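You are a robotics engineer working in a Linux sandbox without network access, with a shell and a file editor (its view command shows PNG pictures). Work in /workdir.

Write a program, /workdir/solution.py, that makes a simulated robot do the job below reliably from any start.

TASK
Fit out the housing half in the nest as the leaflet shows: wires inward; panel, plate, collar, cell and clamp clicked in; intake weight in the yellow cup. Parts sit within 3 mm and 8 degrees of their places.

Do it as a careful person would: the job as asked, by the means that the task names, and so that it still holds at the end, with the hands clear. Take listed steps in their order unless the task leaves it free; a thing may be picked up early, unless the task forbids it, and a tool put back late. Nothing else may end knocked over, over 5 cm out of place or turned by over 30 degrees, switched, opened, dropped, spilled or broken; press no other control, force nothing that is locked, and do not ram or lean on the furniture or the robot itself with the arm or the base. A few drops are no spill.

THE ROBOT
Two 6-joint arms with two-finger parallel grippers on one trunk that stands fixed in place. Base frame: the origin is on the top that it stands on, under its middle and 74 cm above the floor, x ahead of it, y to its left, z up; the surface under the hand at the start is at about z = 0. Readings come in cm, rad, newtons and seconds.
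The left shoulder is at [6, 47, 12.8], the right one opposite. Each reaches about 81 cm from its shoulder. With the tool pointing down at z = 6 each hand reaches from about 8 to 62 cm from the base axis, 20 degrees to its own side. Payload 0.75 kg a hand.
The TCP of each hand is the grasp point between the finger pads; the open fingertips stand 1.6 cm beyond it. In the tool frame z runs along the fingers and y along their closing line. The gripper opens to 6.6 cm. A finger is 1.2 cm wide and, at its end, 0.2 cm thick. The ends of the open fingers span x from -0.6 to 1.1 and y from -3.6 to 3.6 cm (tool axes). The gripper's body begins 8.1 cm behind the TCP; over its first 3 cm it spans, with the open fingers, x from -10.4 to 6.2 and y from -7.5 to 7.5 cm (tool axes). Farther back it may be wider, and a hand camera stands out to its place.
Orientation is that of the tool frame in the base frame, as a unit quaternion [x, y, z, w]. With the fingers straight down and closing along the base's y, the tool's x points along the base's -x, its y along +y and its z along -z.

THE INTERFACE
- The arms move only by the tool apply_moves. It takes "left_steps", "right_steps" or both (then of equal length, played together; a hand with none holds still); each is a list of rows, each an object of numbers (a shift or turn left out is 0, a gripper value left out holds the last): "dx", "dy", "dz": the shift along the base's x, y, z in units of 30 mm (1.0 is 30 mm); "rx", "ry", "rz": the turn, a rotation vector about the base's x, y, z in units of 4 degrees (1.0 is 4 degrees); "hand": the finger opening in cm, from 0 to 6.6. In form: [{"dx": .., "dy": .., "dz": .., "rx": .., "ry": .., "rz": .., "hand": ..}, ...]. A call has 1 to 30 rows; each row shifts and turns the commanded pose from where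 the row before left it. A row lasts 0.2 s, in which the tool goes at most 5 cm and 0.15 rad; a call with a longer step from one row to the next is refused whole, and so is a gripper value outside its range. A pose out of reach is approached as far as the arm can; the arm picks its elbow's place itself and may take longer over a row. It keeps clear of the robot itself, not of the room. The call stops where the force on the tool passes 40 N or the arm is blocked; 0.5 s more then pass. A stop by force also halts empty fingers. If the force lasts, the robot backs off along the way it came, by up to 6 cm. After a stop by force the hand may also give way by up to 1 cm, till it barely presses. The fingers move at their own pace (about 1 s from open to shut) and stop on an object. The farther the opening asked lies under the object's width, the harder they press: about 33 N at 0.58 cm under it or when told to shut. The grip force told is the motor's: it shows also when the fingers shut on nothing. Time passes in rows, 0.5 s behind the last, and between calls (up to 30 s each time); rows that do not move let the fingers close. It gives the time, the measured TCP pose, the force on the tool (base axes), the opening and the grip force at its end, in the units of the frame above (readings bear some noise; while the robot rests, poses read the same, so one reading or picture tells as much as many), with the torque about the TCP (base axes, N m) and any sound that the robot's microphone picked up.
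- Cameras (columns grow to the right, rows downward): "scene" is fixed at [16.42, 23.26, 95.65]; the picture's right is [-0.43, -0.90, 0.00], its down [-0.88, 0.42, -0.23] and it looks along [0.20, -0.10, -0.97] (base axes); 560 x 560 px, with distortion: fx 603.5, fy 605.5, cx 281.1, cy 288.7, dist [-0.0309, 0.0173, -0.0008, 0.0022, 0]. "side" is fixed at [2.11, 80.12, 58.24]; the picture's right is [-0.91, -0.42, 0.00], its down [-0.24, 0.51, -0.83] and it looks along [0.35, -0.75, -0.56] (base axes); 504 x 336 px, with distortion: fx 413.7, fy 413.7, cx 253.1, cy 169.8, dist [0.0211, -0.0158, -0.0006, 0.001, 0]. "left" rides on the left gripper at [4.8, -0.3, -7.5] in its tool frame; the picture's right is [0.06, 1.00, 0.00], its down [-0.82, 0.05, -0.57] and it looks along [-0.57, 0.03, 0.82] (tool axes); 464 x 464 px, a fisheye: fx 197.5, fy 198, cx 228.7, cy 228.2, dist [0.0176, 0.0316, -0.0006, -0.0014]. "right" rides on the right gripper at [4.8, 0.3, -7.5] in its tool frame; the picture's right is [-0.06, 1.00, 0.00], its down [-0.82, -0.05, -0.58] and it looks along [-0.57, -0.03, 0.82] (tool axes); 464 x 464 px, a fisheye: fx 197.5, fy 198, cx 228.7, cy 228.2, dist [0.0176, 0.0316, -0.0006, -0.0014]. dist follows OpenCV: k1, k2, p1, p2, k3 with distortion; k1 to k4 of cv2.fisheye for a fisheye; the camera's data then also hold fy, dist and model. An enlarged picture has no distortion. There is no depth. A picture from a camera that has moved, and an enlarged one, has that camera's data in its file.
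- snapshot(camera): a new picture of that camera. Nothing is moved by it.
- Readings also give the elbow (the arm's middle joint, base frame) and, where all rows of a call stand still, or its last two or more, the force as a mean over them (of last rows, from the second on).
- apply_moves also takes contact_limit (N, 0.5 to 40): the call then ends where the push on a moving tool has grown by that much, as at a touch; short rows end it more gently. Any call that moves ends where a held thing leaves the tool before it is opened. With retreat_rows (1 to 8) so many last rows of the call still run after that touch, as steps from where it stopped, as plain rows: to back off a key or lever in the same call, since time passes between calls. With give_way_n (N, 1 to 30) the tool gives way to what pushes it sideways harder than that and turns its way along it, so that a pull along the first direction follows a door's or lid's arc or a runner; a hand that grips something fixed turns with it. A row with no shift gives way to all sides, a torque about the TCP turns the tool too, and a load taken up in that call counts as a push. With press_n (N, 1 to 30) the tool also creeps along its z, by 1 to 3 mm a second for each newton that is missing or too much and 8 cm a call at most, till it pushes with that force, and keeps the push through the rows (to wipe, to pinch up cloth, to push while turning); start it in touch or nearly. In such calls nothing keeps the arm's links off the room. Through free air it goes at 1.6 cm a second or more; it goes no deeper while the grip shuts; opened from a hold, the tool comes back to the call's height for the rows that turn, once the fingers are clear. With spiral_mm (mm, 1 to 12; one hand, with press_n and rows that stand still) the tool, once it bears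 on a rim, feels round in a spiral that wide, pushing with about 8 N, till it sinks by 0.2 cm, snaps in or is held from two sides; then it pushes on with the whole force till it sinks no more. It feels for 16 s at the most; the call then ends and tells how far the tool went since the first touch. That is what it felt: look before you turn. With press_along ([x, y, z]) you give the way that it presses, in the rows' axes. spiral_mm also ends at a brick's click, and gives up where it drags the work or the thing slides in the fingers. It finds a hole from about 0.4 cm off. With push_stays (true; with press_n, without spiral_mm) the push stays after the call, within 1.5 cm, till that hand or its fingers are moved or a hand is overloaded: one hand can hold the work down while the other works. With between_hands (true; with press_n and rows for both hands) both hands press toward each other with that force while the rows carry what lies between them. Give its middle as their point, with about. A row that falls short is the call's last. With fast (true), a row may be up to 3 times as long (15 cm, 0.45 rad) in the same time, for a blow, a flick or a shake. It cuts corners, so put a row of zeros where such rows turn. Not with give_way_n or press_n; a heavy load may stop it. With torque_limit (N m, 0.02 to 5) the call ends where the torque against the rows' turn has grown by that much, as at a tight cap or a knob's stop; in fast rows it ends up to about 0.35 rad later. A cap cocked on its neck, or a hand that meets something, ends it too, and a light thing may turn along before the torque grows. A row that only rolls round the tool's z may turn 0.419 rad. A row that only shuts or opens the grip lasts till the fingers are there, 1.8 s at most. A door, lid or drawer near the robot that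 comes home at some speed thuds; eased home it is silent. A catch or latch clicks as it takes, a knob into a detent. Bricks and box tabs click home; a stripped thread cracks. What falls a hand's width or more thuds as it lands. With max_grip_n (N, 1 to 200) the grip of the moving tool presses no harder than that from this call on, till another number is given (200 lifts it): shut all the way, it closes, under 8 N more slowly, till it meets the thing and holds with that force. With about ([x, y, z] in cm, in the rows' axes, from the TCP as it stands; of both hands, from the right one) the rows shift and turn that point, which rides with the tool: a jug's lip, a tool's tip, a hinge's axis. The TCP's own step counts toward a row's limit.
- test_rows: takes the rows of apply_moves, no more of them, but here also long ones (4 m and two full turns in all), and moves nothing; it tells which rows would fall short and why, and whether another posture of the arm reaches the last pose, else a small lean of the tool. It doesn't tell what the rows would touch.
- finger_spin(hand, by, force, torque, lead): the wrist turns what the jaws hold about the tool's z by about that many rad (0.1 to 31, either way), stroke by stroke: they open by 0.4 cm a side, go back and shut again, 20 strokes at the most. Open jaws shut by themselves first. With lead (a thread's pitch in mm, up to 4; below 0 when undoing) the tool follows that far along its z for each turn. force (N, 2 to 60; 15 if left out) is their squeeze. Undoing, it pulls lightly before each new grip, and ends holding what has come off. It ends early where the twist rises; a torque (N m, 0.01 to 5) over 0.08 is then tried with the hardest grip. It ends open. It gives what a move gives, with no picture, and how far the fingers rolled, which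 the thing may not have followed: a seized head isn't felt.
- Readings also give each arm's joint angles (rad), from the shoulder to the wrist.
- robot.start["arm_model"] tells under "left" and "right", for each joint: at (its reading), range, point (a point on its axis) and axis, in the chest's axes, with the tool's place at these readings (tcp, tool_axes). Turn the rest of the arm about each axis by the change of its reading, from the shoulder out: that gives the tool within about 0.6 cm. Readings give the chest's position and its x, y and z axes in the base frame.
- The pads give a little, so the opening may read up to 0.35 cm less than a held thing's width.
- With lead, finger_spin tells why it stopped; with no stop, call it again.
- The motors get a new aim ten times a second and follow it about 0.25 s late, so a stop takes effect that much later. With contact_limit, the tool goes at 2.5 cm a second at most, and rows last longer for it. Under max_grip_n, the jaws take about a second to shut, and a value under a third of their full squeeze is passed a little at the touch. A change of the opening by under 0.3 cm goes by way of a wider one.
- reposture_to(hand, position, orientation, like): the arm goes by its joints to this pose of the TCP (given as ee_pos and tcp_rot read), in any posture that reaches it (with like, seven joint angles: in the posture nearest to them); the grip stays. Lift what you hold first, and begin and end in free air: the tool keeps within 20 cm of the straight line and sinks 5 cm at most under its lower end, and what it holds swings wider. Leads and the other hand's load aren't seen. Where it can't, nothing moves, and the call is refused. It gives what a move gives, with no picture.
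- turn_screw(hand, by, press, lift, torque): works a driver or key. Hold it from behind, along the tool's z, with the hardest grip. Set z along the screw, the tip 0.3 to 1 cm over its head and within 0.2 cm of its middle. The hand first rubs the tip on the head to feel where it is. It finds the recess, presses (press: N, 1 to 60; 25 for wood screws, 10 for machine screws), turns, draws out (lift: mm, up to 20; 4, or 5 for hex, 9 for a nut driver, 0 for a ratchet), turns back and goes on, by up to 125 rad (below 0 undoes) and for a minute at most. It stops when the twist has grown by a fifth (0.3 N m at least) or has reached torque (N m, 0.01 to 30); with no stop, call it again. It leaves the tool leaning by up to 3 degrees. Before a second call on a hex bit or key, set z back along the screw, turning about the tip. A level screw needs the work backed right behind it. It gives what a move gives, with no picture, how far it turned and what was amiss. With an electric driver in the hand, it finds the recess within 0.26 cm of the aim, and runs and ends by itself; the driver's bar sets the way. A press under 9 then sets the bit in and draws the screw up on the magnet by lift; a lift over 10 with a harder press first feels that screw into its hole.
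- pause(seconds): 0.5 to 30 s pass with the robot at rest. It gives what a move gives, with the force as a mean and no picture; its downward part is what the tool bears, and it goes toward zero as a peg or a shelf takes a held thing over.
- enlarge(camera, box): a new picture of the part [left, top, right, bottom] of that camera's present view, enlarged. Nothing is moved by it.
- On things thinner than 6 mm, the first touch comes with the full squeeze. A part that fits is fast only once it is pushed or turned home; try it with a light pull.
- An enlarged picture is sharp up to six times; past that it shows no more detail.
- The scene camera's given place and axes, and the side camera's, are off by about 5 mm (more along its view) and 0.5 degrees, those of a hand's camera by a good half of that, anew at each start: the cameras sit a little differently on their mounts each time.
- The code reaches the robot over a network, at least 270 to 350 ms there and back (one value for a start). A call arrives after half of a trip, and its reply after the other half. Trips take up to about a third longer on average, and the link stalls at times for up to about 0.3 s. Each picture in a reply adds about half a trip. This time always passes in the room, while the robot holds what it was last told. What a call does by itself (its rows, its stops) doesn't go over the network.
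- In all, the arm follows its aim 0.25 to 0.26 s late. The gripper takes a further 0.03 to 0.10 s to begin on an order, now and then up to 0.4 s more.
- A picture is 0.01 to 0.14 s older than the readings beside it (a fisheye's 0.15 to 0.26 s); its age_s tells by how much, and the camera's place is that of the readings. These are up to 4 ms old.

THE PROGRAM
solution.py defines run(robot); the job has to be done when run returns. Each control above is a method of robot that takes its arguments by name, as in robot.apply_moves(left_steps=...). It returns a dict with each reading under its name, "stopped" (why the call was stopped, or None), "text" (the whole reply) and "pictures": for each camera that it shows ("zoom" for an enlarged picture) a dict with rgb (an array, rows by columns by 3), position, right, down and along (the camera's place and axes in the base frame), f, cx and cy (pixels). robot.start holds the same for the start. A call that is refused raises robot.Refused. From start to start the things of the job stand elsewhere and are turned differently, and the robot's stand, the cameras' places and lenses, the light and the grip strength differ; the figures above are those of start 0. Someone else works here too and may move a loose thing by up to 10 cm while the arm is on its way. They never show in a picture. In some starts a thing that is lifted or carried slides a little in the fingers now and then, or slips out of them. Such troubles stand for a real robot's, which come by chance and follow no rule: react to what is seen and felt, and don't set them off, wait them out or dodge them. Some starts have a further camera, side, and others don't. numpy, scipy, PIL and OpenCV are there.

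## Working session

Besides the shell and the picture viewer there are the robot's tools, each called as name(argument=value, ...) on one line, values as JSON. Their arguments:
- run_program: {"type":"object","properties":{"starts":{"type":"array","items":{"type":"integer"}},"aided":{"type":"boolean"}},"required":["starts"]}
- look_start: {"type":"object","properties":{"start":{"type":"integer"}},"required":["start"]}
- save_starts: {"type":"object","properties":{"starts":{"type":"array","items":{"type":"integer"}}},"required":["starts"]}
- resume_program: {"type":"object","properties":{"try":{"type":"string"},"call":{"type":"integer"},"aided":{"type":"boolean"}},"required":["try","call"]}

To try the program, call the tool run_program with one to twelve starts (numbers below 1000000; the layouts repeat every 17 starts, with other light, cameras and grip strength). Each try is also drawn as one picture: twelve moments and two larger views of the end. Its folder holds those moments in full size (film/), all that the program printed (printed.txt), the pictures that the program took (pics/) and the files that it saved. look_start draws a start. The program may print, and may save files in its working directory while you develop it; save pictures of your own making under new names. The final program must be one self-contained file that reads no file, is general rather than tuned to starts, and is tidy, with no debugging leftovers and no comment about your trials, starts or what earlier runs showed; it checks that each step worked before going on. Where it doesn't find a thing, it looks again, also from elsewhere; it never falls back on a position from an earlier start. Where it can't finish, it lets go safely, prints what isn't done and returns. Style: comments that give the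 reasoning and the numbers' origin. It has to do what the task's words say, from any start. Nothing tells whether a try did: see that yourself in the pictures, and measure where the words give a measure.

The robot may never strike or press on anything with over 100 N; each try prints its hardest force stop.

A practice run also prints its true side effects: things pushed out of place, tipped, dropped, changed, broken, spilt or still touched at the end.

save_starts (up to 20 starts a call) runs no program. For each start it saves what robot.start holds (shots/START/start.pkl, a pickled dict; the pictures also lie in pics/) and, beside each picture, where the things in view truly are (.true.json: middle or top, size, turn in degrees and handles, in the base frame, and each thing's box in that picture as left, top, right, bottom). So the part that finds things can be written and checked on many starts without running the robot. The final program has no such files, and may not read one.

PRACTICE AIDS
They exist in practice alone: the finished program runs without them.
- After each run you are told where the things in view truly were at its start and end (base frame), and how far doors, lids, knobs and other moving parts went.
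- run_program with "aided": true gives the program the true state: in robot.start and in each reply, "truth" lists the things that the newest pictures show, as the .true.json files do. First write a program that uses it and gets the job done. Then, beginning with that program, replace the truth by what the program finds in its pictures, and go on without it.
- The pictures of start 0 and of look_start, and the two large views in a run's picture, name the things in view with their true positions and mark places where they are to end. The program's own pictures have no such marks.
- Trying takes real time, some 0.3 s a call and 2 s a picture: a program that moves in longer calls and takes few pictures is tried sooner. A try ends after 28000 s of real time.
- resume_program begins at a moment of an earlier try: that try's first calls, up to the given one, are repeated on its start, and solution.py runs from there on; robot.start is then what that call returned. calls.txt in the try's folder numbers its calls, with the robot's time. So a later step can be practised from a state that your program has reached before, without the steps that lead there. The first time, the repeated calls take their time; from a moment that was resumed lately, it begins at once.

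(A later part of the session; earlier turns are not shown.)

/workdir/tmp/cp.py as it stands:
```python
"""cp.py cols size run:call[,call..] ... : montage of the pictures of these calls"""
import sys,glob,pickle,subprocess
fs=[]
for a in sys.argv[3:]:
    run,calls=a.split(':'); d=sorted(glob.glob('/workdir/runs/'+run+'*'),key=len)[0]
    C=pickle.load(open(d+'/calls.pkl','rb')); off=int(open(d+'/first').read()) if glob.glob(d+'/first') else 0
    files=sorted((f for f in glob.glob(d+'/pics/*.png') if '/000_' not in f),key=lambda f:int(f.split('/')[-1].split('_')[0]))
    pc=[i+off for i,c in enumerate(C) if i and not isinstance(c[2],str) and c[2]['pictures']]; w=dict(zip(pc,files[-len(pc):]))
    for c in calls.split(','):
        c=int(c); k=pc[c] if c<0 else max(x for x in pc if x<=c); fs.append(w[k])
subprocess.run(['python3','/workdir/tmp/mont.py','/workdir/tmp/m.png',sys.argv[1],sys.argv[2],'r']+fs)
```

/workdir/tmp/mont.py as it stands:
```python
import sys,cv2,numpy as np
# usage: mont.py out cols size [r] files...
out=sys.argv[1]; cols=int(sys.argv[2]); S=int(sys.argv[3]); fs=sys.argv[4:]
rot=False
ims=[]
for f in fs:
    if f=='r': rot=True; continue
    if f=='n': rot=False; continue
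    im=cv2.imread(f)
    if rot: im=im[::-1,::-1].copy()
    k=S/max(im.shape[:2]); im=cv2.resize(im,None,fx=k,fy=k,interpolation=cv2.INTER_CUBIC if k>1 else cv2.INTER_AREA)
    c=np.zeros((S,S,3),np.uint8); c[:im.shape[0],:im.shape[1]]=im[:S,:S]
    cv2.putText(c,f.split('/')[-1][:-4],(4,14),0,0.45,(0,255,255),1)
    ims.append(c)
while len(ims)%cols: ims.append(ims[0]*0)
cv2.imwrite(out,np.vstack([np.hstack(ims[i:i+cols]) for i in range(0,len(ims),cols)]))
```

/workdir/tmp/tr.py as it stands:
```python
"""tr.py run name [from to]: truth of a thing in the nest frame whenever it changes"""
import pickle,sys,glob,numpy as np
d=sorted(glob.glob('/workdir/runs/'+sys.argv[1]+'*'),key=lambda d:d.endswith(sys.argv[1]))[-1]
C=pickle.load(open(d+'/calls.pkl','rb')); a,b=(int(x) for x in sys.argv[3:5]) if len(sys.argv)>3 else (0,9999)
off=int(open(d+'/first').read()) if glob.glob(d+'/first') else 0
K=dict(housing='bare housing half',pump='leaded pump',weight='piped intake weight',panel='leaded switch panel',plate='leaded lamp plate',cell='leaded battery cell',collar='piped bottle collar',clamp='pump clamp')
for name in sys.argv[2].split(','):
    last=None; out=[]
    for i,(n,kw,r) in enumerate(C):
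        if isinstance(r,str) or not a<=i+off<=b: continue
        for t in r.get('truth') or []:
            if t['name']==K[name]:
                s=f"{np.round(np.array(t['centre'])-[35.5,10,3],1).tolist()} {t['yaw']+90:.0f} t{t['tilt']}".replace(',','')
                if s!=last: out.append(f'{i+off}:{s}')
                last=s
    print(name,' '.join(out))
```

run_program(starts=[102,103,104,105,106,107,108,109,110,111,112,113], aided=true)

```text
start 102: the program ran to its end; ended at 599 s after 211 calls; force stops 0; side effects: none; picture: runs/035_start102/film.png
truly, at the start (base frame, cm): bare housing half middle [39.3, 32.5, 0.8], turned -82.0 degrees; leaded pump middle [46.7, 9.7, 3.0], turned -90.0 degrees; piped intake weight middle [40.7, -3.6, 1.7], turned 90.0 degrees; leaded switch panel middle [46.7, 19.4, 3.0], turned -90.0 degrees; leaded lamp plate middle [46.7, 0.5, 3.0], turned -90.0 degrees; leaded battery cell middle [41.7, 13.8, 2.5], turned -180.0 degrees; piped bottle collar middle [44.3, 4.2, 3.0], turned -90.0 degrees; pump clamp middle [19.4, 30.8, 1.3], turned -78.0 degrees; red cell wire middle [43.4, 12.2, 1.7]; black cell wire middle [43.6, 11.7, 1.7]; black motor wire middle [48.7, 16.5, 2.2]; red motor wire middle [49.8, 16.5, 2.0]; diaphragm holder middle [27.0, -16.5, 0.7], turned -90.0 degrees; crank case middle [35.5, -13.5, 3.6], turned -90.0 degrees; black lamp wire middle [51.1, 11.0, 1.9]; short feed tube middle [46.9, 5.0, 3.3]
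truly, at the end (base frame, cm): bare housing half middle [29.5, 10.0, 2.0], turned -90.0 degrees; leaded pump middle [35.5, 9.8, 3.0], turned -90.0 degrees; piped intake weight middle [29.6, -3.7, 1.8], turned 91.0 degrees; leaded switch panel middle [35.5, 19.4, 3.0], turned -89.0 degrees; leaded lamp plate middle [35.5, 0.5, 3.0], turned -89.0 degrees; leaded battery cell middle [25.6, 18.2, 2.6], turned -90.0 degrees; piped bottle collar middle [33.1, 4.2, 3.0], turned -89.0 degrees; pump clamp middle [35.5, 11.3, 3.4], turned -90.0 degrees; diaphragm holder middle [27.0, -16.5, 0.7], turned -90.0 degrees; wobble plate middle [37.0, -21.5, 0.9], turned -90.0 degrees; crank case middle [35.5, -13.5, 3.6], turned -90.0 degrees; brass cam middle [45.0, -21.5, 0.6], turned -90.0 degrees; valve plate middle [44.5, -43.5, 0.6], turned -90.0 degrees; large motor middle [44.0, -13.5, 3.2], turned -90.0 degrees; pump head middle [44.5, -52.5, 1.2], turned -90.0 degrees; short intake tube middle [30.1, 1.4, 2.1]
faults []
Done.

start 103: the program ran to its end; ended at 1422 s after 375 calls; force stops 0; side effects: none; picture: runs/035_start103/film.png
truly, at the start (base frame, cm): bare housing half middle [28.1, 35.5, 0.8], turned -84.0 degrees; leaded pump middle [46.7, 9.7, 3.0], turned -90.0 degrees; piped intake weight middle [40.7, -3.6, 1.7], turned 90.0 degrees; leaded switch panel middle [46.7, 19.4, 3.0], turned -90.0 degrees; leaded lamp plate middle [46.7, 0.5, 3.0], turned -90.0 degrees; leaded battery cell middle [41.7, 13.8, 2.5], turned -180.0 degrees; piped bottle collar middle [44.3, 4.2, 3.0], turned -90.0 degrees; pump clamp middle [26.8, 30.6, 1.3], turned -67.0 degrees; crank case middle [35.5, -13.5, 3.6], turned -90.0 degrees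; large motor middle [44.0, -13.5, 3.2], turned -90.0 degrees; short intake tube middle [41.2, 1.4, 2.0]; diaphragm holder middle [27.0, -16.5, 0.7], turned -90.0 degrees; wobble plate middle [37.0, -21.5, 0.9], turned -90.0 degrees; short feed tube middle [46.9, 5.0, 3.3]; brass cam middle [45.0, -21.5, 0.6], turned -90.0 degrees; black cell wire middle [43.6, 11.7, 1.7]
truly, at the end (base frame, cm): bare housing half middle [40.9, 10.3, 3.5], turned -90.0 degrees; leaded pump middle [46.7, 10.2, 4.9], turned -90.0 degrees; piped intake weight middle [35.3, 0.9, 2.0], turned 17.0 degrees; leaded switch panel middle [46.7, 19.7, 4.3], turned -89.0 degrees; leaded lamp plate middle [46.8, 0.9, 5.7], turned -89.0 degrees; leaded battery cell middle [36.9, 18.5, 3.2], turned -90.0 degrees; piped bottle collar middle [44.3, 4.6, 5.2], turned -89.0 degrees; pump clamp middle [46.7, 11.7, 5.2], turned -90.0 degrees; diaphragm holder middle [27.0, -16.5, 0.7], turned -90.0 degrees; wobble plate middle [37.0, -21.5, 0.9], turned -90.0 degrees; crank case middle [35.5, -13.5, 3.6], turned -90.0 degrees; brass cam middle [45.0, -21.5, 0.6], turned -90.0 degrees; large motor middle [44.0, -13.5, 3.2], turned -90.0 degrees
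faults ['panel']
seat_panel the panel is not in sight
seat_panel the panel is not in sight
seat_panel the left hand has met something
seat_panel stopped in row 9 (left hand): the held thing left the tool; the commanded pose is now the measured one
seat_panel the housing is not where it should be
seat_panel the housing is not where it should be
seat_panel the housing is not where it should be
seat_panel the housing is not where it should be
seat_panel the housing is not where it should be
Not done: panel

start 104: the program ran to its end; ended at 573 s after 213 calls; force stops 0; side effects: none; picture: runs/035_start104/film.png
truly, at the start (base frame, cm): bare housing half middle [40.2, 36.0, 0.8], turned -92.0 degrees; leaded pump middle [46.7, 9.7, 3.0], turned -90.0 degrees; piped intake weight middle [40.7, -3.6, 1.7], turned 90.0 degrees; leaded switch panel middle [46.7, 19.4, 3.0], turned -90.0 degrees; leaded lamp plate middle [46.7, 0.5, 3.0], turned -90.0 degrees; leaded battery cell middle [41.7, 13.8, 2.5], turned -180.0 degrees; piped bottle collar middle [44.3, 4.2, 3.0], turned -90.0 degrees; pump clamp middle [25.4, 33.0, 1.3], turned -85.0 degrees; crank case middle [35.5, -13.5, 3.6], turned -90.0 degrees; large motor middle [44.0, -13.5, 3.2], turned -90.0 degrees; short intake tube middle [41.2, 1.4, 2.0]; diaphragm holder middle [27.0, -16.5, 0.7], turned -90.0 degrees; red cell wire middle [43.4, 12.2, 1.7]; black cell wire middle [43.6, 11.7, 1.7]; wobble plate middle [37.0, -21.5, 0.9], turned -90.0 degrees; black motor wire middle [48.7, 16.5, 2.2]
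truly, at the end (base frame, cm): bare housing half middle [29.6, 10.0, 2.0], turned -89.0 degrees; leaded pump middle [35.5, 9.8, 3.0], turned -89.0 degrees; piped intake weight middle [31.9, -3.5, 1.7], turned 110.0 degrees; leaded switch panel middle [46.7, 19.4, 3.0], turned -90.0 degrees; leaded lamp plate middle [46.7, 0.5, 3.0], turned -90.0 degrees; leaded battery cell middle [25.5, 18.2, 2.6], turned -90.0 degrees; piped bottle collar middle [33.1, 4.2, 3.0], turned -89.0 degrees; pump clamp middle [35.5, 11.4, 3.4], turned -89.0 degrees; short intake tube middle [30.8, 1.4, 1.9]; short feed tube middle [35.8, 5.0, 3.3]; crank case middle [35.5, -13.5, 3.6], turned -90.0 degrees; diaphragm holder middle [27.0, -16.5, 0.7], turned -90.0 degrees; large motor middle [44.0, -13.5, 3.2], turned -90.0 degrees; black cell wire middle [37.7, 16.7, 2.7]; black motor wire middle [41.0, 16.0, 3.2]; red cell wire middle [37.2, 17.6, 2.8]
seat_weight the fingers missed the weight
seat_weight a pose is out of reach
seat_weight a pose is out of reach
seat_weight a pose is out of reach
seat_weight a pose is out of reach
seat_weight a pose is out of reach
seat_weight a pose is out of reach
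seat_weight a pose is out of reach
seat_weight a pose is out of reach
finish a pose is out of reach
finish a pose is out of reach
finish a pose is out of reach
finish a pose is out of reach
finish a pose is out of reach
finish a pose is out of reach
finish a pose is out of reach
finish a pose is out of reach
finish a pose is out of reach
Not done: weight, panel, plate

start 105: the program ran to its end; ended at 595 s after 199 calls; force stops 0; side effects: none; picture: runs/035_start105/film.png
truly, at the start (base frame, cm): bare housing half middle [35.5, 35.7, 0.8], turned -95.0 degrees; leaded pump middle [46.7, 9.7, 3.0], turned -90.0 degrees; piped intake weight middle [40.7, -3.6, 1.7], turned 90.0 degrees; leaded switch panel middle [46.7, 19.4, 3.0], turned -90.0 degrees; leaded lamp plate middle [46.7, 0.5, 3.0], turned -90.0 degrees; leaded battery cell middle [41.7, 13.8, 2.5], turned -180.0 degrees; piped bottle collar middle [44.3, 4.2, 3.0], turned -90.0 degrees; pump clamp middle [14.9, 25.1, 1.3], turned -107.0 degrees; crank case middle [35.5, -13.5, 3.6], turned -90.0 degrees; short intake tube middle [41.2, 1.4, 2.0]; large motor middle [44.0, -13.5, 3.2], turned -90.0 degrees; diaphragm holder middle [27.0, -16.5, 0.7], turned -90.0 degrees; short feed tube middle [46.9, 5.0, 3.3]; wobble plate middle [37.0, -21.5, 0.9], turned -90.0 degrees; red cell wire middle [43.4, 12.2, 1.7]; black cell wire middle [43.6, 11.7, 1.7]
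truly, at the end (base frame, cm): bare housing half middle [29.5, 10.1, 2.0], turned -91.0 degrees; leaded pump middle [35.5, 9.7, 3.0], turned -91.0 degrees; piped intake weight middle [29.4, -3.6, 1.7], turned 90.0 degrees; leaded switch panel middle [35.7, 19.3, 3.0], turned -90.0 degrees; leaded lamp plate middle [35.3, 0.4, 3.0], turned -91.0 degrees; leaded battery cell middle [25.8, 18.4, 2.5], turned -91.0 degrees; piped bottle collar middle [32.9, 4.2, 3.0], turned -91.0 degrees; pump clamp middle [35.5, 11.3, 3.4], turned -91.0 degrees; diaphragm holder middle [27.0, -16.5, 0.7], turned -90.0 degrees; wobble plate middle [37.0, -21.5, 0.9], turned -90.0 degrees; crank case middle [35.5, -13.5, 3.6], turned -90.0 degrees; brass cam middle [45.0, -21.5, 0.6], turned -90.0 degrees; valve plate middle [44.5, -43.5, 0.6], turned -90.0 degrees; large motor middle [44.0, -13.5, 3.2], turned -90.0 degrees; pump head middle [44.5, -52.5, 1.2], turned -90.0 degrees; short intake tube middle [29.9, 1.5, 2.0]
faults []
Done.

start 106: the program ran to its end; ended at 665 s after 233 calls; force stops 0; side effects: none; picture: runs/035_start106/film.png
truly, at the start (base frame, cm): bare housing half middle [28.2, 35.2, 0.8], turned -101.0 degrees; leaded pump middle [46.7, 9.7, 3.0], turned -90.0 degrees; piped intake weight middle [40.7, -3.6, 1.7], turned 90.0 degrees; leaded switch panel middle [46.7, 19.4, 3.0], turned -90.0 degrees; leaded lamp plate middle [46.7, 0.5, 3.0], turned -90.0 degrees; leaded battery cell middle [41.7, 13.8, 2.5], turned -180.0 degrees; piped bottle collar middle [44.3, 4.2, 3.0], turned -90.0 degrees; pump clamp middle [13.1, 17.2, 1.3], turned -115.0 degrees; crank case middle [35.5, -13.5, 3.6], turned -90.0 degrees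; large motor middle [44.0, -13.5, 3.2], turned -90.0 degrees; short intake tube middle [41.2, 1.4, 2.0]; diaphragm holder middle [27.0, -16.5, 0.7], turned -90.0 degrees; short feed tube middle [46.9, 5.0, 3.3]; wobble plate middle [37.0, -21.5, 0.9], turned -90.0 degrees; brass cam middle [45.0, -21.5, 0.6], turned -90.0 degrees; red cell wire middle [43.4, 12.2, 1.7]
truly, at the end (base frame, cm): bare housing half middle [29.5, 10.1, 2.0], turned -91.0 degrees; leaded pump middle [35.4, 9.8, 3.0], turned -91.0 degrees; piped intake weight middle [29.4, -3.6, 1.7], turned 91.0 degrees; leaded switch panel middle [35.5, 19.4, 3.0], turned -90.0 degrees; leaded lamp plate middle [35.3, 0.5, 3.0], turned -90.0 degrees; leaded battery cell middle [25.6, 18.4, 2.6], turned -90.0 degrees; piped bottle collar middle [32.9, 4.3, 3.0], turned -90.0 degrees; pump clamp middle [35.4, 11.3, 3.4], turned -90.0 degrees; diaphragm holder middle [27.0, -16.5, 0.7], turned -90.0 degrees; wobble plate middle [37.0, -21.5, 0.9], turned -90.0 degrees; crank case middle [35.5, -13.5, 3.6], turned -90.0 degrees; brass cam middle [45.0, -21.5, 0.6], turned -90.0 degrees; valve plate middle [44.5, -43.5, 0.6], turned -90.0 degrees; large motor middle [44.0, -13.5, 3.2], turned -90.0 degrees; short intake tube middle [29.9, 1.5, 2.0]
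faults []
Done.

start 107: the program ran to its end; ended at 766 s after 256 calls; force stops 0; side effects: none; picture: runs/035_start107/film.png
truly, at the start (base frame, cm): bare housing half middle [29.1, 35.5, 0.8], turned -101.0 degrees; leaded pump middle [46.7, 9.7, 3.0], turned -90.0 degrees; piped intake weight middle [40.7, -3.6, 1.7], turned 90.0 degrees; leaded switch panel middle [46.7, 19.4, 3.0], turned -90.0 degrees; leaded lamp plate middle [46.7, 0.5, 3.0], turned -90.0 degrees; leaded battery cell middle [41.7, 13.8, 2.5], turned -180.0 degrees; piped bottle collar middle [44.3, 4.2, 3.0], turned -90.0 degrees; pump clamp middle [15.7, 26.9, 1.3], turned -66.0 degrees; crank case middle [35.5, -13.5, 3.6], turned -90.0 degrees; large motor middle [44.0, -13.5, 3.2], turned -90.0 degrees; short intake tube middle [41.2, 1.4, 2.0]; diaphragm holder middle [27.0, -16.5, 0.7], turned -90.0 degrees; wobble plate middle [37.0, -21.5, 0.9], turned -90.0 degrees; short feed tube middle [46.9, 5.0, 3.3]; brass cam middle [45.0, -21.5, 0.6], turned -90.0 degrees; black cell wire middle [43.6, 11.7, 1.7]
truly, at the end (base frame, cm): bare housing half middle [29.4, 10.1, 2.0], turned -91.0 degrees; leaded pump middle [35.4, 9.9, 3.0], turned -91.0 degrees; piped intake weight middle [29.6, -3.6, 1.7], turned 92.0 degrees; leaded switch panel middle [35.5, 19.4, 3.0], turned -90.0 degrees; leaded lamp plate middle [35.3, 0.5, 3.0], turned -90.0 degrees; leaded battery cell middle [25.6, 18.4, 2.5], turned -90.0 degrees; piped bottle collar middle [32.9, 4.3, 3.0], turned -89.0 degrees; pump clamp middle [35.4, 11.4, 3.4], turned -91.0 degrees; diaphragm holder middle [27.0, -16.5, 0.7], turned -90.0 degrees; wobble plate middle [37.0, -21.5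, 0.9], turned -90.0 degrees; crank case middle [35.5, -13.5, 3.6], turned -90.0 degrees; brass cam middle [45.0, -21.5, 0.6], turned -90.0 degrees; large motor middle [44.0, -13.5, 3.2], turned -90.0 degrees; short intake tube middle [30.0, 1.5, 1.9]
seat_clamp the clamp is not where it should be
seat_panel the panel has sprung out again
faults []
Done.

start 108: the program ran to its end; ended at 698 s after 237 calls; force stops 0; side effects: none; picture: runs/035_start108/film.png
truly, at the start (base frame, cm): bare housing half middle [27.5, 32.1, 0.8], turned -61.0 degrees; leaded pump middle [46.7, 9.7, 3.0], turned -90.0 degrees; piped intake weight middle [40.7, -3.6, 1.7], turned 90.0 degrees; leaded switch panel middle [46.7, 19.4, 3.0], turned -90.0 degrees; leaded lamp plate middle [46.7, 0.5, 3.0], turned -90.0 degrees; leaded battery cell middle [41.7, 13.8, 2.5], turned -180.0 degrees; piped bottle collar middle [44.3, 4.2, 3.0], turned -90.0 degrees; pump clamp middle [18.9, 26.5, 1.3], turned -123.0 degrees; short intake tube middle [41.2, 1.4, 2.0]; crank case middle [35.5, -13.5, 3.6], turned -90.0 degrees; large motor middle [44.0, -13.5, 3.2], turned -90.0 degrees; short feed tube middle [46.9, 5.0, 3.3]; diaphragm holder middle [27.0, -16.5, 0.7], turned -90.0 degrees; black cell wire middle [43.6, 11.7, 1.7]; red cell wire middle [43.4, 12.2, 1.7]; wobble plate middle [37.0, -21.5, 0.9], turned -90.0 degrees
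truly, at the end (base frame, cm): bare housing half middle [29.5, 10.1, 2.0], turned -91.0 degrees; leaded pump middle [35.5, 9.8, 3.0], turned -91.0 degrees; piped intake weight middle [29.6, -3.6, 1.7], turned 91.0 degrees; leaded switch panel middle [35.5, 19.4, 3.0], turned -90.0 degrees; leaded lamp plate middle [35.4, 0.5, 3.0], turned -90.0 degrees; leaded battery cell middle [25.6, 18.4, 2.5], turned -91.0 degrees; piped bottle collar middle [33.0, 4.3, 3.0], turned -90.0 degrees; pump clamp middle [35.5, 11.3, 3.4], turned -90.0 degrees; diaphragm holder middle [27.0, -16.5, 0.7], turned -90.0 degrees; wobble plate middle [37.0, -21.5, 0.9], turned -90.0 degrees; crank case middle [35.5, -13.5, 3.6], turned -90.0 degrees; brass cam middle [45.0, -21.5, 0.6], turned -90.0 degrees; large motor middle [44.0, -13.5, 3.2], turned -90.0 degrees
faults []
Done.

start 109: the program ran to its end; ended at 639 s after 215 calls; force stops 0; side effects: none; picture: runs/035_start109/film.png
truly, at the start (base frame, cm): bare housing half middle [37.7, 34.9, 0.8], turned -79.0 degrees; leaded pump middle [46.7, 9.7, 3.0], turned -90.0 degrees; piped intake weight middle [40.7, -3.6, 1.7], turned 90.0 degrees; leaded switch panel middle [46.7, 19.4, 3.0], turned -90.0 degrees; leaded lamp plate middle [46.7, 0.5, 3.0], turned -90.0 degrees; leaded battery cell middle [41.7, 13.8, 2.5], turned -180.0 degrees; piped bottle collar middle [44.3, 4.2, 3.0], turned -90.0 degrees; pump clamp middle [19.3, 31.3, 1.3], turned -118.0 degrees; crank case middle [35.5, -13.5, 3.6], turned -90.0 degrees; large motor middle [44.0, -13.5, 3.2], turned -90.0 degrees; short intake tube middle [41.2, 1.4, 2.0]; diaphragm holder middle [27.0, -16.5, 0.7], turned -90.0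 degrees; red cell wire middle [43.4, 12.2, 1.7]; black cell wire middle [43.6, 11.7, 1.7]; black motor wire middle [48.7, 16.5, 2.2]; wobble plate middle [37.0, -21.5, 0.9], turned -90.0 degrees
truly, at the end (base frame, cm): bare housing half middle [29.4, 10.1, 2.0], turned -90.0 degrees; leaded pump middle [35.4, 9.9, 3.0], turned -91.0 degrees; piped intake weight middle [29.6, -3.6, 1.7], turned 92.0 degrees; leaded switch panel middle [35.5, 19.4, 3.0], turned -90.0 degrees; leaded lamp plate middle [35.3, 0.5, 3.0], turned -90.0 degrees; leaded battery cell middle [25.6, 18.4, 2.6], turned -90.0 degrees; piped bottle collar middle [32.9, 4.3, 3.0], turned -90.0 degrees; pump clamp middle [35.4, 11.4, 3.4], turned -90.0 degrees; diaphragm holder middle [27.0, -16.5, 0.7], turned -90.0 degrees; wobble plate middle [37.0, -21.5, 0.9], turned -90.0 degrees; crank case middle [35.5, -13.5, 3.6], turned -90.0 degrees; brass cam middle [45.0, -21.5, 0.6], turned -90.0 degrees; valve plate middle [44.5, -43.5, 0.6], turned -90.0 degrees; large motor middle [44.0, -13.5, 3.2], turned -90.0 degrees; short intake tube middle [30.0, 1.5, 2.0]
faults []
Done.

start 110: the program ran to its end; ended at 648 s after 222 calls; force stops 0; side effects: none; picture: runs/035_start110/film.png
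truly, at the start (base frame, cm): bare housing half middle [32.3, 34.7, 0.8], turned -85.0 degrees; leaded pump middle [46.7, 9.7, 3.0], turned -90.0 degrees; piped intake weight middle [40.7, -3.6, 1.7], turned 90.0 degrees; leaded switch panel middle [46.7, 19.4, 3.0], turned -90.0 degrees; leaded lamp plate middle [46.7, 0.5, 3.0], turned -90.0 degrees; leaded battery cell middle [41.7, 13.8, 2.5], turned -180.0 degrees; piped bottle collar middle [44.3, 4.2, 3.0], turned -90.0 degrees; pump clamp middle [13.1, 20.0, 1.3], turned -76.0 degrees; crank case middle [35.5, -13.5, 3.6], turned -90.0 degrees; large motor middle [44.0, -13.5, 3.2], turned -90.0 degrees; diaphragm holder middle [27.0, -16.5, 0.7], turned -90.0 degrees; short intake tube middle [41.2, 1.4, 2.0]; wobble plate middle [37.0, -21.5, 0.9], turned -90.0 degrees; short feed tube middle [46.9, 5.0, 3.3]; brass cam middle [45.0, -21.5, 0.6], turned -90.0 degrees; black cell wire middle [43.6, 11.7, 1.7]
truly, at the end (base frame, cm): bare housing half middle [29.6, 10.1, 2.0], turned -91.0 degrees; leaded pump middle [35.6, 9.9, 3.0], turned -91.0 degrees; piped intake weight middle [29.5, -3.6, 1.7], turned 89.0 degrees; leaded switch panel middle [35.6, 19.4, 3.0], turned -90.0 degrees; leaded lamp plate middle [35.5, 0.5, 3.0], turned -90.0 degrees; leaded battery cell middle [25.7, 18.4, 2.6], turned -90.0 degrees; piped bottle collar middle [33.1, 4.3, 3.0], turned -88.0 degrees; pump clamp middle [35.6, 11.4, 3.4], turned -90.0 degrees; diaphragm holder middle [27.0, -16.5, 0.7], turned -90.0 degrees; wobble plate middle [37.0, -21.5, 0.9], turned -90.0 degrees; crank case middle [35.5, -13.5, 3.6], turned -90.0 degrees; brass cam middle [45.0, -21.5, 0.6], turned -90.0 degrees; valve plate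 middle [44.5, -43.5, 0.6], turned -90.0 degrees; large motor middle [44.0, -13.5, 3.2], turned -90.0 degrees; pump head middle [44.5, -52.5, 1.2], turned -90.0 degrees; short intake tube middle [30.1, 1.5, 2.0]
faults []
Done.

start 111: the program ran to its end; ended at 720 s after 251 calls; force stops 0; side effects: none; picture: runs/035_start111/film.png
truly, at the start (base frame, cm): bare housing half middle [37.7, 33.3, 0.8], turned -93.0 degrees; leaded pump middle [46.7, 9.7, 3.0], turned -90.0 degrees; piped intake weight middle [40.7, -3.6, 1.7], turned 90.0 degrees; leaded switch panel middle [46.7, 19.4, 3.0], turned -90.0 degrees; leaded lamp plate middle [46.7, 0.5, 3.0], turned -90.0 degrees; leaded battery cell middle [41.7, 13.8, 2.5], turned -180.0 degrees; piped bottle collar middle [44.3, 4.2, 3.0], turned -90.0 degrees; pump clamp middle [14.8, 17.6, 1.3], turned -59.0 degrees; crank case middle [35.5, -13.5, 3.6], turned -90.0 degrees; short intake tube middle [41.2, 1.4, 2.0]; large motor middle [44.0, -13.5, 3.2], turned -90.0 degrees; red cell wire middle [43.4, 12.2, 1.7]; black cell wire middle [43.6, 11.7, 1.7]; black motor wire middle [48.7, 16.5, 2.2]; diaphragm holder middle [27.0, -16.5, 0.7], turned -90.0 degrees; red motor wire middle [49.8, 16.5, 2.0]
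truly, at the end (base frame, cm): bare housing half middle [29.6, 9.9, 2.0], turned -90.0 degrees; leaded pump middle [35.6, 9.6, 3.0], turned -90.0 degrees; piped intake weight middle [29.5, -3.7, 1.7], turned 89.0 degrees; leaded switch panel middle [35.6, 19.3, 3.0], turned -90.0 degrees; leaded lamp plate middle [35.6, 0.4, 3.0], turned -90.0 degrees; leaded battery cell middle [25.7, 18.1, 2.6], turned -90.0 degrees; piped bottle collar middle [33.1, 4.1, 3.0], turned -90.0 degrees; pump clamp middle [35.6, 11.2, 3.4], turned -90.0 degrees; diaphragm holder middle [27.0, -16.5, 0.7], turned -90.0 degrees; wobble plate middle [37.0, -21.5, 0.9], turned -90.0 degrees; crank case middle [35.5, -13.5, 3.6], turned -90.0 degrees; brass cam middle [45.0, -21.5, 0.6], turned -90.0 degrees; valve plate middle [44.5, -43.5, 0.6], turned -90.0 degrees; large motor middle [44.0, -13.5, 3.2], turned -90.0 degrees; pump head middle [44.5, -52.5, 1.2], turned -90.0 degrees; short intake tube middle [30.1, 1.4, 2.0]
seat_cell stopped in row 30 (left hand): the held thing left the tool; the commanded pose is now the measured one
faults []
Done.

start 112: the program ran to its end; ended at 600 s after 209 calls; force stops 0; side effects: none; picture: runs/035_start112/film.png
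truly, at the start (base frame, cm): bare housing half middle [33.0, 37.4, 0.8], turned -97.0 degrees; leaded pump middle [46.7, 9.7, 3.0], turned -90.0 degrees; piped intake weight middle [40.7, -3.6, 1.7], turned 90.0 degrees; leaded switch panel middle [46.7, 19.4, 3.0], turned -90.0 degrees; leaded lamp plate middle [46.7, 0.5, 3.0], turned -90.0 degrees; leaded battery cell middle [41.7, 13.8, 2.5], turned -180.0 degrees; piped bottle collar middle [44.3, 4.2, 3.0], turned -90.0 degrees; pump clamp middle [26.7, 31.9, 1.3], turned -99.0 degrees; short intake tube middle [41.2, 1.4, 2.0]; crank case middle [35.5, -13.5, 3.6], turned -90.0 degrees; large motor middle [44.0, -13.5, 3.2], turned -90.0 degrees; short feed tube middle [46.9, 5.0, 3.3]; diaphragm holder middle [27.0, -16.5, 0.7], turned -90.0 degrees; wobble plate middle [37.0, -21.5, 0.9], turned -90.0 degrees; black cell wire middle [43.6, 11.7, 1.7]; red cell wire middle [43.4, 12.2, 1.7]
truly, at the end (base frame, cm): bare housing half middle [29.6, 9.9, 2.0], turned -90.0 degrees; leaded pump middle [35.6, 9.7, 3.0], turned -90.0 degrees; piped intake weight middle [29.5, -3.8, 1.7], turned 89.0 degrees; leaded switch panel middle [35.6, 19.3, 3.0], turned -90.0 degrees; leaded lamp plate middle [35.6, 0.4, 3.0], turned -91.0 degrees; leaded battery cell middle [25.7, 18.1, 2.6], turned -89.0 degrees; piped bottle collar middle [33.2, 4.1, 3.0], turned -88.0 degrees; pump clamp middle [35.6, 11.2, 3.4], turned -90.0 degrees; diaphragm holder middle [27.0, -16.5, 0.7], turned -90.0 degrees; wobble plate middle [37.0, -21.5, 0.9], turned -90.0 degrees; crank case middle [35.5, -13.5, 3.6], turned -90.0 degrees; brass cam middle [45.0, -21.5, 0.6], turned -90.0 degrees; valve plate middle [44.5, -43.5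, 0.6], turned -90.0 degrees; large motor middle [44.0, -13.5, 3.2], turned -90.0 degrees; pump head middle [44.5, -52.5, 1.2], turned -90.0 degrees; short intake tube middle [30.1, 1.3, 2.0]
faults []
Done.

start 113: the program ran to its end; ended at 799 s after 253 calls; force stops 0; side effects: none; picture: runs/035_start113/film.png
truly, at the start (base frame, cm): bare housing half middle [26.6, 36.6, 0.8], turned -98.0 degrees; leaded pump middle [46.7, 9.7, 3.0], turned -90.0 degrees; piped intake weight middle [40.7, -3.6, 1.7], turned 90.0 degrees; leaded switch panel middle [46.7, 19.4, 3.0], turned -90.0 degrees; leaded lamp plate middle [46.7, 0.5, 3.0], turned -90.0 degrees; leaded battery cell middle [41.7, 13.8, 2.5], turned -180.0 degrees; piped bottle collar middle [44.3, 4.2, 3.0], turned -90.0 degrees; pump clamp middle [20.4, 32.5, 1.3], turned -112.0 degrees; short intake tube middle [41.2, 1.4, 2.0]; crank case middle [35.5, -13.5, 3.6], turned -90.0 degrees; diaphragm holder middle [27.0, -16.5, 0.7], turned -90.0 degrees; short feed tube middle [46.9, 5.0, 3.3]; large motor middle [44.0, -13.5, 3.2], turned -90.0 degrees; black cell wire middle [43.6, 11.7, 1.7]; red cell wire middle [43.4, 12.2, 1.7]; wobble plate middle [37.0, -21.5, 0.9], turned -90.0 degrees
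truly, at the end (base frame, cm): bare housing half middle [29.6, 10.0, 2.0], turned -90.0 degrees; leaded pump middle [35.6, 9.8, 3.0], turned -90.0 degrees; piped intake weight middle [29.5, -3.7, 1.7], turned 89.0 degrees; leaded switch panel middle [46.7, 19.4, 3.0], turned -90.0 degrees; leaded lamp plate middle [46.7, 0.5, 3.0], turned -90.0 degrees; leaded battery cell middle [25.6, 18.2, 2.6], turned -90.0 degrees; piped bottle collar middle [33.1, 4.2, 3.0], turned -88.0 degrees; pump clamp middle [35.5, 11.3, 3.4], turned -90.0 degrees; diaphragm holder middle [27.0, -16.5, 0.7], turned -90.0 degrees; wobble plate middle [37.0, -21.5, 0.9], turned -90.0 degrees; crank case middle [35.5, -13.5, 3.6], turned -90.0 degrees; brass cam middle [45.0, -21.5, 0.6], turned -90.0 degrees; valve plate middle [44.5, -43.5, 0.6], turned -90.0 degrees; large motor middle [44.0, -13.5, 3.2], turned -90.0 degrees; pump head middle [44.5, -52.5, 1.2], turned -90.0 degrees; short intake tube middle [30.1, 1.4, 2.0]
seat_weight the left hand has met something
seat_weight the left hand has met something
seat_weight the left hand has met something
seat_weight the left hand has met something
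seat_weight the left hand has met something
seat_weight the left hand has met something
seat_weight the left hand has met something
seat_weight the left hand has met something
seat_weight the left hand has met something
Not done: weight, panel, plate
```

```bash
cd /workdir; grep -n -E "STEP|PRINT" runs/035_start103/log.txt | head -30; python3 tmp/tr.py 035_start103 housing,panel,plate 150 215 | cut -c1-1500; grep -E "^(18|19|20|21)[0-9] " runs/035_start103/log.txt | grep -E "v3|press|TEXT" | cut -c1-700
```

```text
1:  0 STEP begin
14: 19 STEP seat_housing
34: 37 STEP seat_cell
51: 57 STEP seat_housing
53: 58 STEP seat_collar
84: 98 STEP seat_pump
91:106 STEP seat_housing
93:107 STEP seat_clamp
116:134 STEP seat_housing
118:135 STEP seat_weight
121:138 STEP seat_panel
138:161 STEP seat_plate
162:188 STEP inspect
164:193 PRINT faults ['panel']
165:193 STEP seat_panel
203:220 PRINT seat_panel the panel is not in sight
241:249 PRINT seat_panel the panel is not in sight
294:305 PRINT seat_panel the left hand has met something
305:316 PRINT seat_panel stopped in row 9 (left hand): the held thing left the tool; the commanded pose is now the measured one
358:346 PRINT seat_panel the housing is not where it should be
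363:352 PRINT seat_panel the housing is not where it should be
368:358 PRINT seat_panel the housing is not where it should be
373:364 PRINT seat_panel the housing is not where it should be
378:370 PRINT seat_panel the housing is not where it should be
379:370 STEP finish
380:372 PRINT Not done: panel
housing 150:[-6.1 0.1 -1.0] -1 t0 157:[-6.1 0.1 -1.0] 0 t0 160:[-6.0 0.1 -1.0] 0 t0 179:[-6.1 0.1 -1.0] 0 t0 185:[-6.1 0.1 -1.0] -1 t0 186:[-6.0 0.1 -1.0] -1 t0 187:[-5.9 0.0 -1.0] -1 t0
panel 150:[-2.4 11.5 3.5] 0 t1 151:[-0.2 9.4 1.9] 0 t1 154:[-0.2 9.4 0.8] -1 t1 157:[0.0 9.5 0.4] 0 t0 158:[-0.1 9.4 0.4] 0 t1 159:[-0.1 9.5 0.0] 0 t0 183:[0.0 9.4 0.0] 0 t0 186:[0.1 9.4 0.0] 0 t0 187:[0.1 9.3 0.0] 0 t0
plate 150:[11.3 -9.5 0.0] 3 t5 172:[11.4 -9.5 3.1] 3 t5 173:[0.0 -11.9 4.0] 0 t4 174:[-0.1 -11.9 4.0] 0 t4 175:[-0.1 -11.8 4.0] 0 t4 176:[-0.2 -9.4 1.9] 0 t5 177:[-0.2 -9.4 2.0] 0 t5 179:[-0.1 -9.5 1.1] 0 t4 182:[-0.2 -9.4 0.2] 0 t4 183:[-0.2 -9.6 0.6] -1 t4 184:[-0.2 -9.5 0.2] 0 t4 185:[-0.2 -9.5 0.5] 0 t4 186:[-0.2 -9.5 0.0] 0 t0 187:[-0.1 -9.6 0.0] 0 t0
186 TEXT None heard: snap
186 press 9 True off [-0.13 -0.04  0.16] F [-0.5  2.3 -1.6]
193 fit 97 v3 housing 0.94/1417 [ 0.03 -0.03 -0.    0.03 -0.1  -0.65] | weight 0.72/31 [ -5.88 -14.12  -1.27  -0.     0.     3.13] | collar 0.92/93 [-2.47 -5.79 -0.01  0.03 -0.11  0.23] | clamp 0.92/181 [ 0.04  1.26 -0.    0.04 -0.1  -0.32] | panel 0.22/28 [ 0.09  9.6  -0.    0.03 -0.1  -1.02] | cell 1.00/167 [-9.75  8.29 -0.52  0.03 -0.1  -0.55] | plate 0.77/75 [-0.01 -9.55 -0.01  0.04 -0.1  -1.29] | pump 0.89/198 [ 0.04  0.07 -0.    0.05 -0.11 -0.58] | nest 0.88/766 [-0.02 -0.12 -0.01  0.02 -0.01 -0.06]
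202 fit 101 v3 panel 0.59/185 [ 0.35  9.43  0.   -0.35  2.99 -0.46]
202 fit 102 v3 panel 0.58/175 [ 0.55  9.41 -0.22 -0.32 15.61 -0.57]
202 fit 103 v3 panel 0.62/187 [-0.05  9.55 -0.08  8.25 -3.35 -0.57]
202 fit 104 v3 panel 0.52/170 [ -0.12   9.43  -0.01  -0.57 -16.12   0.14]
202 fit 105 v3 panel 0.65/192 [ 0.41  9.52  0.09  8.25 10.15  1.04]
202 fit 106 v3 panel 0.67/207 [-0.06  9.53 -0.05  7.72 -6.84 -0.32]
202 fit 107 v3 panel 0.47/150 [  0.16   9.31  -0.2    1.64 -11.64   7.79]
202 fit 108 v3 panel 0.43/128 [  0.8    9.23  -1.58 -10.95 -17.09  -0.62]
202 fit 109 v3 panel 0.34/121 [  0.01   9.35   0.36 -15.88 -16.86  10.23]
202 fit 110 v3 panel 0.44/99 [  1.34   9.41  -3.08 -13.81  -6.45  -2.24]
211 fit 113 v3 panel 0.32/95 [ -3.93   5.88  -2.38  -1.05 -16.96 -49.14]
211 fit 114 v3 panel 0.32/94 [ -3.9    5.92  -2.25  -0.86   4.55 -48.05]
211 fit 115 v3 panel 0.36/130 [ -4.59   5.98  -0.61  32.14   6.01 -34.14]
211 fit 116 v3 panel 0.39/123 [ -4.25   6.    -1.42  -2.76  19.64 -37.32]
211 fit 117 v3 panel 0.30/85 [ -3.72   5.48  -2.33  -1.29 -19.33 -61.01]
211 fit 118 v3 panel 0.31/87 [ -3.55   5.47  -2.06   0.5   20.68 -49.04]
211 fit 119 v3 panel 0.32/116 [ -4.15   5.38  -1.05  46.11  -1.58 -47.67]
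211 fit 120 v3 panel 0.32/106 [ -4.12   5.63  -1.93 -16.59   6.44 -46.74]
211 fit 121 v3 panel 0.30/93 [ -4.02   5.65  -2.43 -16.51 -18.33 -47.25]
211 fit 122 v3 panel 0.34/110 [ -4.26   6.24  -2.01  -4.07   1.07 -38.38]
```

```bash
cd /workdir && for s in 104 113; do grep -E "STEP|PRINT" runs/035_start$s/log.txt | head -16 | tr '\n' ';'; echo; python3 tmp/tr.py 035_start$s weight 60 260 | cut -c1-900; done
```

```text
  0 STEP begin; 19 STEP seat_housing; 37 STEP seat_cell; 59 STEP seat_housing; 60 STEP seat_collar; 98 STEP seat_pump;107 STEP seat_housing;123 STEP seat_clamp;149 STEP seat_housing;150 STEP seat_weight;179 PRINT seat_weight the fingers missed the weight;184 PRINT seat_weight a pose is out of reach;186 PRINT seat_weight a pose is out of reach;187 PRINT seat_weight a pose is out of reach;188 PRINT seat_weight a pose is out of reach;189 PRINT seat_weight a pose is out of reach;
weight 60:[5.2 -13.6 -1.3] 180 t0 79:[5.4 -12.3 -0.4] 182 t34 80:[-3.7 -12.7 -0.9] 199 t25 85:[-3.7 -13.3 -1.1] 199 t11 90:[-3.7 -13.4 -1.2] 198 t6 92:[-3.7 -13.5 -1.2] 198 t6 93:[-3.7 -13.4 -1.2] 198 t6 94:[-3.6 -13.7 -1.3] 199 t2 116:[-3.6 -13.6 -1.3] 199 t2 117:[-3.6 -13.5 -1.3] 201 t1 121:[-3.6 -13.5 -1.3] 201 t2 146:[-3.6 -13.5 -1.3] 202 t2 147:[-3.6 -13.5 -1.3] 201 t2 179:[-3.6 -13.5 -1.3] 201 t4 180:[-3.6 -13.5 -1.3] 201 t3 181:[-3.6 -13.5 -1.3] 201 t2 182:[-3.6 -13.5 -1.3] 200 t2
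  0 STEP begin; 19 STEP seat_housing; 38 STEP seat_cell; 56 STEP seat_housing; 57 STEP seat_collar; 94 STEP seat_pump;101 STEP seat_housing;102 STEP seat_clamp;127 STEP seat_housing;128 STEP seat_weight;148 PRINT seat_weight the left hand has met something;160 PRINT seat_weight the left hand has met something;172 PRINT seat_weight the left hand has met something;184 PRINT seat_weight the left hand has met something;196 PRINT seat_weight the left hand has met something;208 PRINT seat_weight the left hand has met something;
weight 60:[5.2 -13.6 -1.3] 180 t0 74:[5.2 -13.9 -1.3] 178 t0 75:[5.2 -13.9 -1.3] 181 t0 76:[5.4 -13.0 -0.7] 183 t31 77:[-5.6 -13.1 -0.9] 182 t24 82:[-5.6 -13.7 -1.1] 182 t13 83:[-5.6 -13.7 -1.1] 182 t12 84:[-5.6 -13.7 -1.1] 182 t13 85:[-5.6 -13.6 -1.1] 182 t13 87:[-5.7 -13.8 -1.2] 183 t8 88:[-5.6 -13.8 -1.2] 182 t8 89:[-5.6 -13.7 -1.2] 182 t8 90:[-5.6 -13.9 -1.3] 183 t0 125:[-5.6 -13.8 -1.3] 182 t0 140:[-5.8 -13.8 -1.3] 183 t0 141:[-5.9 -13.6 -0.7] 183 t1 142:[-6.1 -13.6 0.4] 180 t0 145:[-6.1 -13.7 -1.3] 180 t3 146:[-6.1 -13.7 -1.3] 179 t3 147:[-6.0 -13.7 -1.3] 179 t3 148:[-6.0 -13.7 -1.3] 180 t3 150:[-6.0 -13.6 -1.2] 180 t3 151:[-6.1 -13.4 -0.9] 180 t2 154:[-6.0 -13.6 -1.3] 180 t3 156:[-6.0 -13.7 -1.3] 180 t2 157:[-6.0 -13.6 -1.3] 180 t2 162:[-6.0 -13.5 -1.3] 180 t2 163:[-6.1 -13.5 -0.8] 180 t1 166:[-6.1 -13.6 -1.3] 180 t2 168:[-6.1 -13.5 -1.3] 180 t2 169:[-6.0 -13.6 -1.3] 180 t2 171:[-
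```

```bash
cd /workdir && cat R | head -30; ./R 035_start103 97.1 2>&1 | tail -3; ls runs/035_start103/pics | sed -n '95,125p' | tr '\n' ' '
```

```text
#!/bin/bash
python3 /workdir/dev/replay.py "$@"
139_scene.json 139_scene.png 140_zoom.json 140_zoom.png 143_left.json 143_left.png 144_zoom.json 144_zoom.png 147_left.json 147_left.png 148_zoom.json 148_zoom.png 155_left.json 155_left.png 156_zoom.json 156_zoom.png 158_left.json 158_left.png 159_zoom.json 159_zoom.png 167_left.json 167_left.png 169_left.json 169_left.png 170_zoom.json 170_zoom.png 174_left.json 174_left.png 175_zoom.json 175_zoom.png 183_left.json 
```

```bash
cd /workdir && cat dev/replay.py; python3 tmp/cp.py 3 560 035_start103:191,192,193
```

```text
"""replay.py run_folder [--new] fit_ids... : replays a run offline (with the code it used, or the present solution.py) and draws fits"""
import sys; sys.path.insert(0,'/workdir/dev')
from util import *
def replay(run,new=False,upto=None):
    calls=pickle.load(open(run+'/calls.pkl','rb'))
    g={'__name__':'sol','REPLAY':1}; exec(compile(open('/workdir/solution.py' if new else run+'/solution.py').read(),'sol','exec'),g)
    files=sorted((f for f in glob.glob(run+'/pics/*.png') if '/000_' not in f),key=lambda f:int(f.split('/')[-1].split('_')[0]))
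    pc=[i for i,c in enumerate(calls) if i and not isinstance(c[2],str) and c[2]['pictures']]; where=dict(zip(pc,files)); g['WHERE']=where
    def fill(i,r):
        r=dict(r); r['pictures']={k:dict(p) for k,p in r['pictures'].items()}
        for k,p in r['pictures'].items(): p['rgb']=cv2.imread(where[i] if i else f'{run}/pics/000_{k}.png')[:,:,::-1].copy()
        return r
    class Refused(Exception): pass
    class Stop(BaseException): pass
    class R:
        replay=True; start=fill(0,calls[0][2])
        def __getattr__(s,name):
            if name=='Refused': return Refused
            if name=='calls': return [(0,0,calls[min(g['N'][0],len(calls)-1)][2])]
            def call(**kw):
                g['N'][0]+=1; i=g['N'][0]
                if i>=len(calls) or calls[i][0]!=name or (upto is not None and len(g['FITS'])>upto): raise Stop
                if isinstance(calls[i][2],str): raise Refused(calls[i][2])
                return fill(i,calls[i][2])
            return call
    try: g['run'](R())
    except Stop: pass
    return g
def draw(g,ids,S=1):
    ims=[]
    for i in ids:
        if i[0]=='c':
            im=cv2.imread(g['WHERE'][int(i[1:])])[::-1,::-1,::-1].copy(); cv2.putText(im,i,(4,14),0,.5,(255,255,0),1); ims.append(im); continue
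        i,_,k=str(i).partition('.'); n,name,views,things=g['FITS'][int(i)]
        for v in (views if not k else [views[int(k)]]):
            im=cv2.resize(v.rgb,None,fx=S,fy=S,interpolation=cv2.INTER_CUBIC); e=g['edges_of'](v,things,4)
            for u in (v.project(e.points)+.5)*S-.5: cv2.circle(im,(int(round(u[0]*16)),int(round(u[1]*16))),16,(255,0,255),-1,cv2.LINE_AA,4)
            im=im[::-1,::-1].copy(); cv2.putText(im,f'{i} {name} c{n}',(4,14),0,.5,(255,255,0),1); ims.append(im)
    montage('/workdir/tmp/m.png',ims,min(3,len(ims)),520)
if __name__=='__main__':
    a=sys.argv[2:]; new='--new' in a; ids=[x for x in a if x[0]!='-']
    run=sys.argv[1].rstrip('/'); run=sorted(glob.glob('/workdir/runs/*'))[-1] if run=='.' else sorted(glob.glob(f'/workdir/runs/{run}*'),key=len)[0]
    g=replay(run,new,max([int(x.split('.')[0]) for x in ids if x[0]!='c']+[-1]) if ids else None)
    if ids: draw(g,ids,2)
    if '--log' in a: print('\n'.join(g['LOG']))
```

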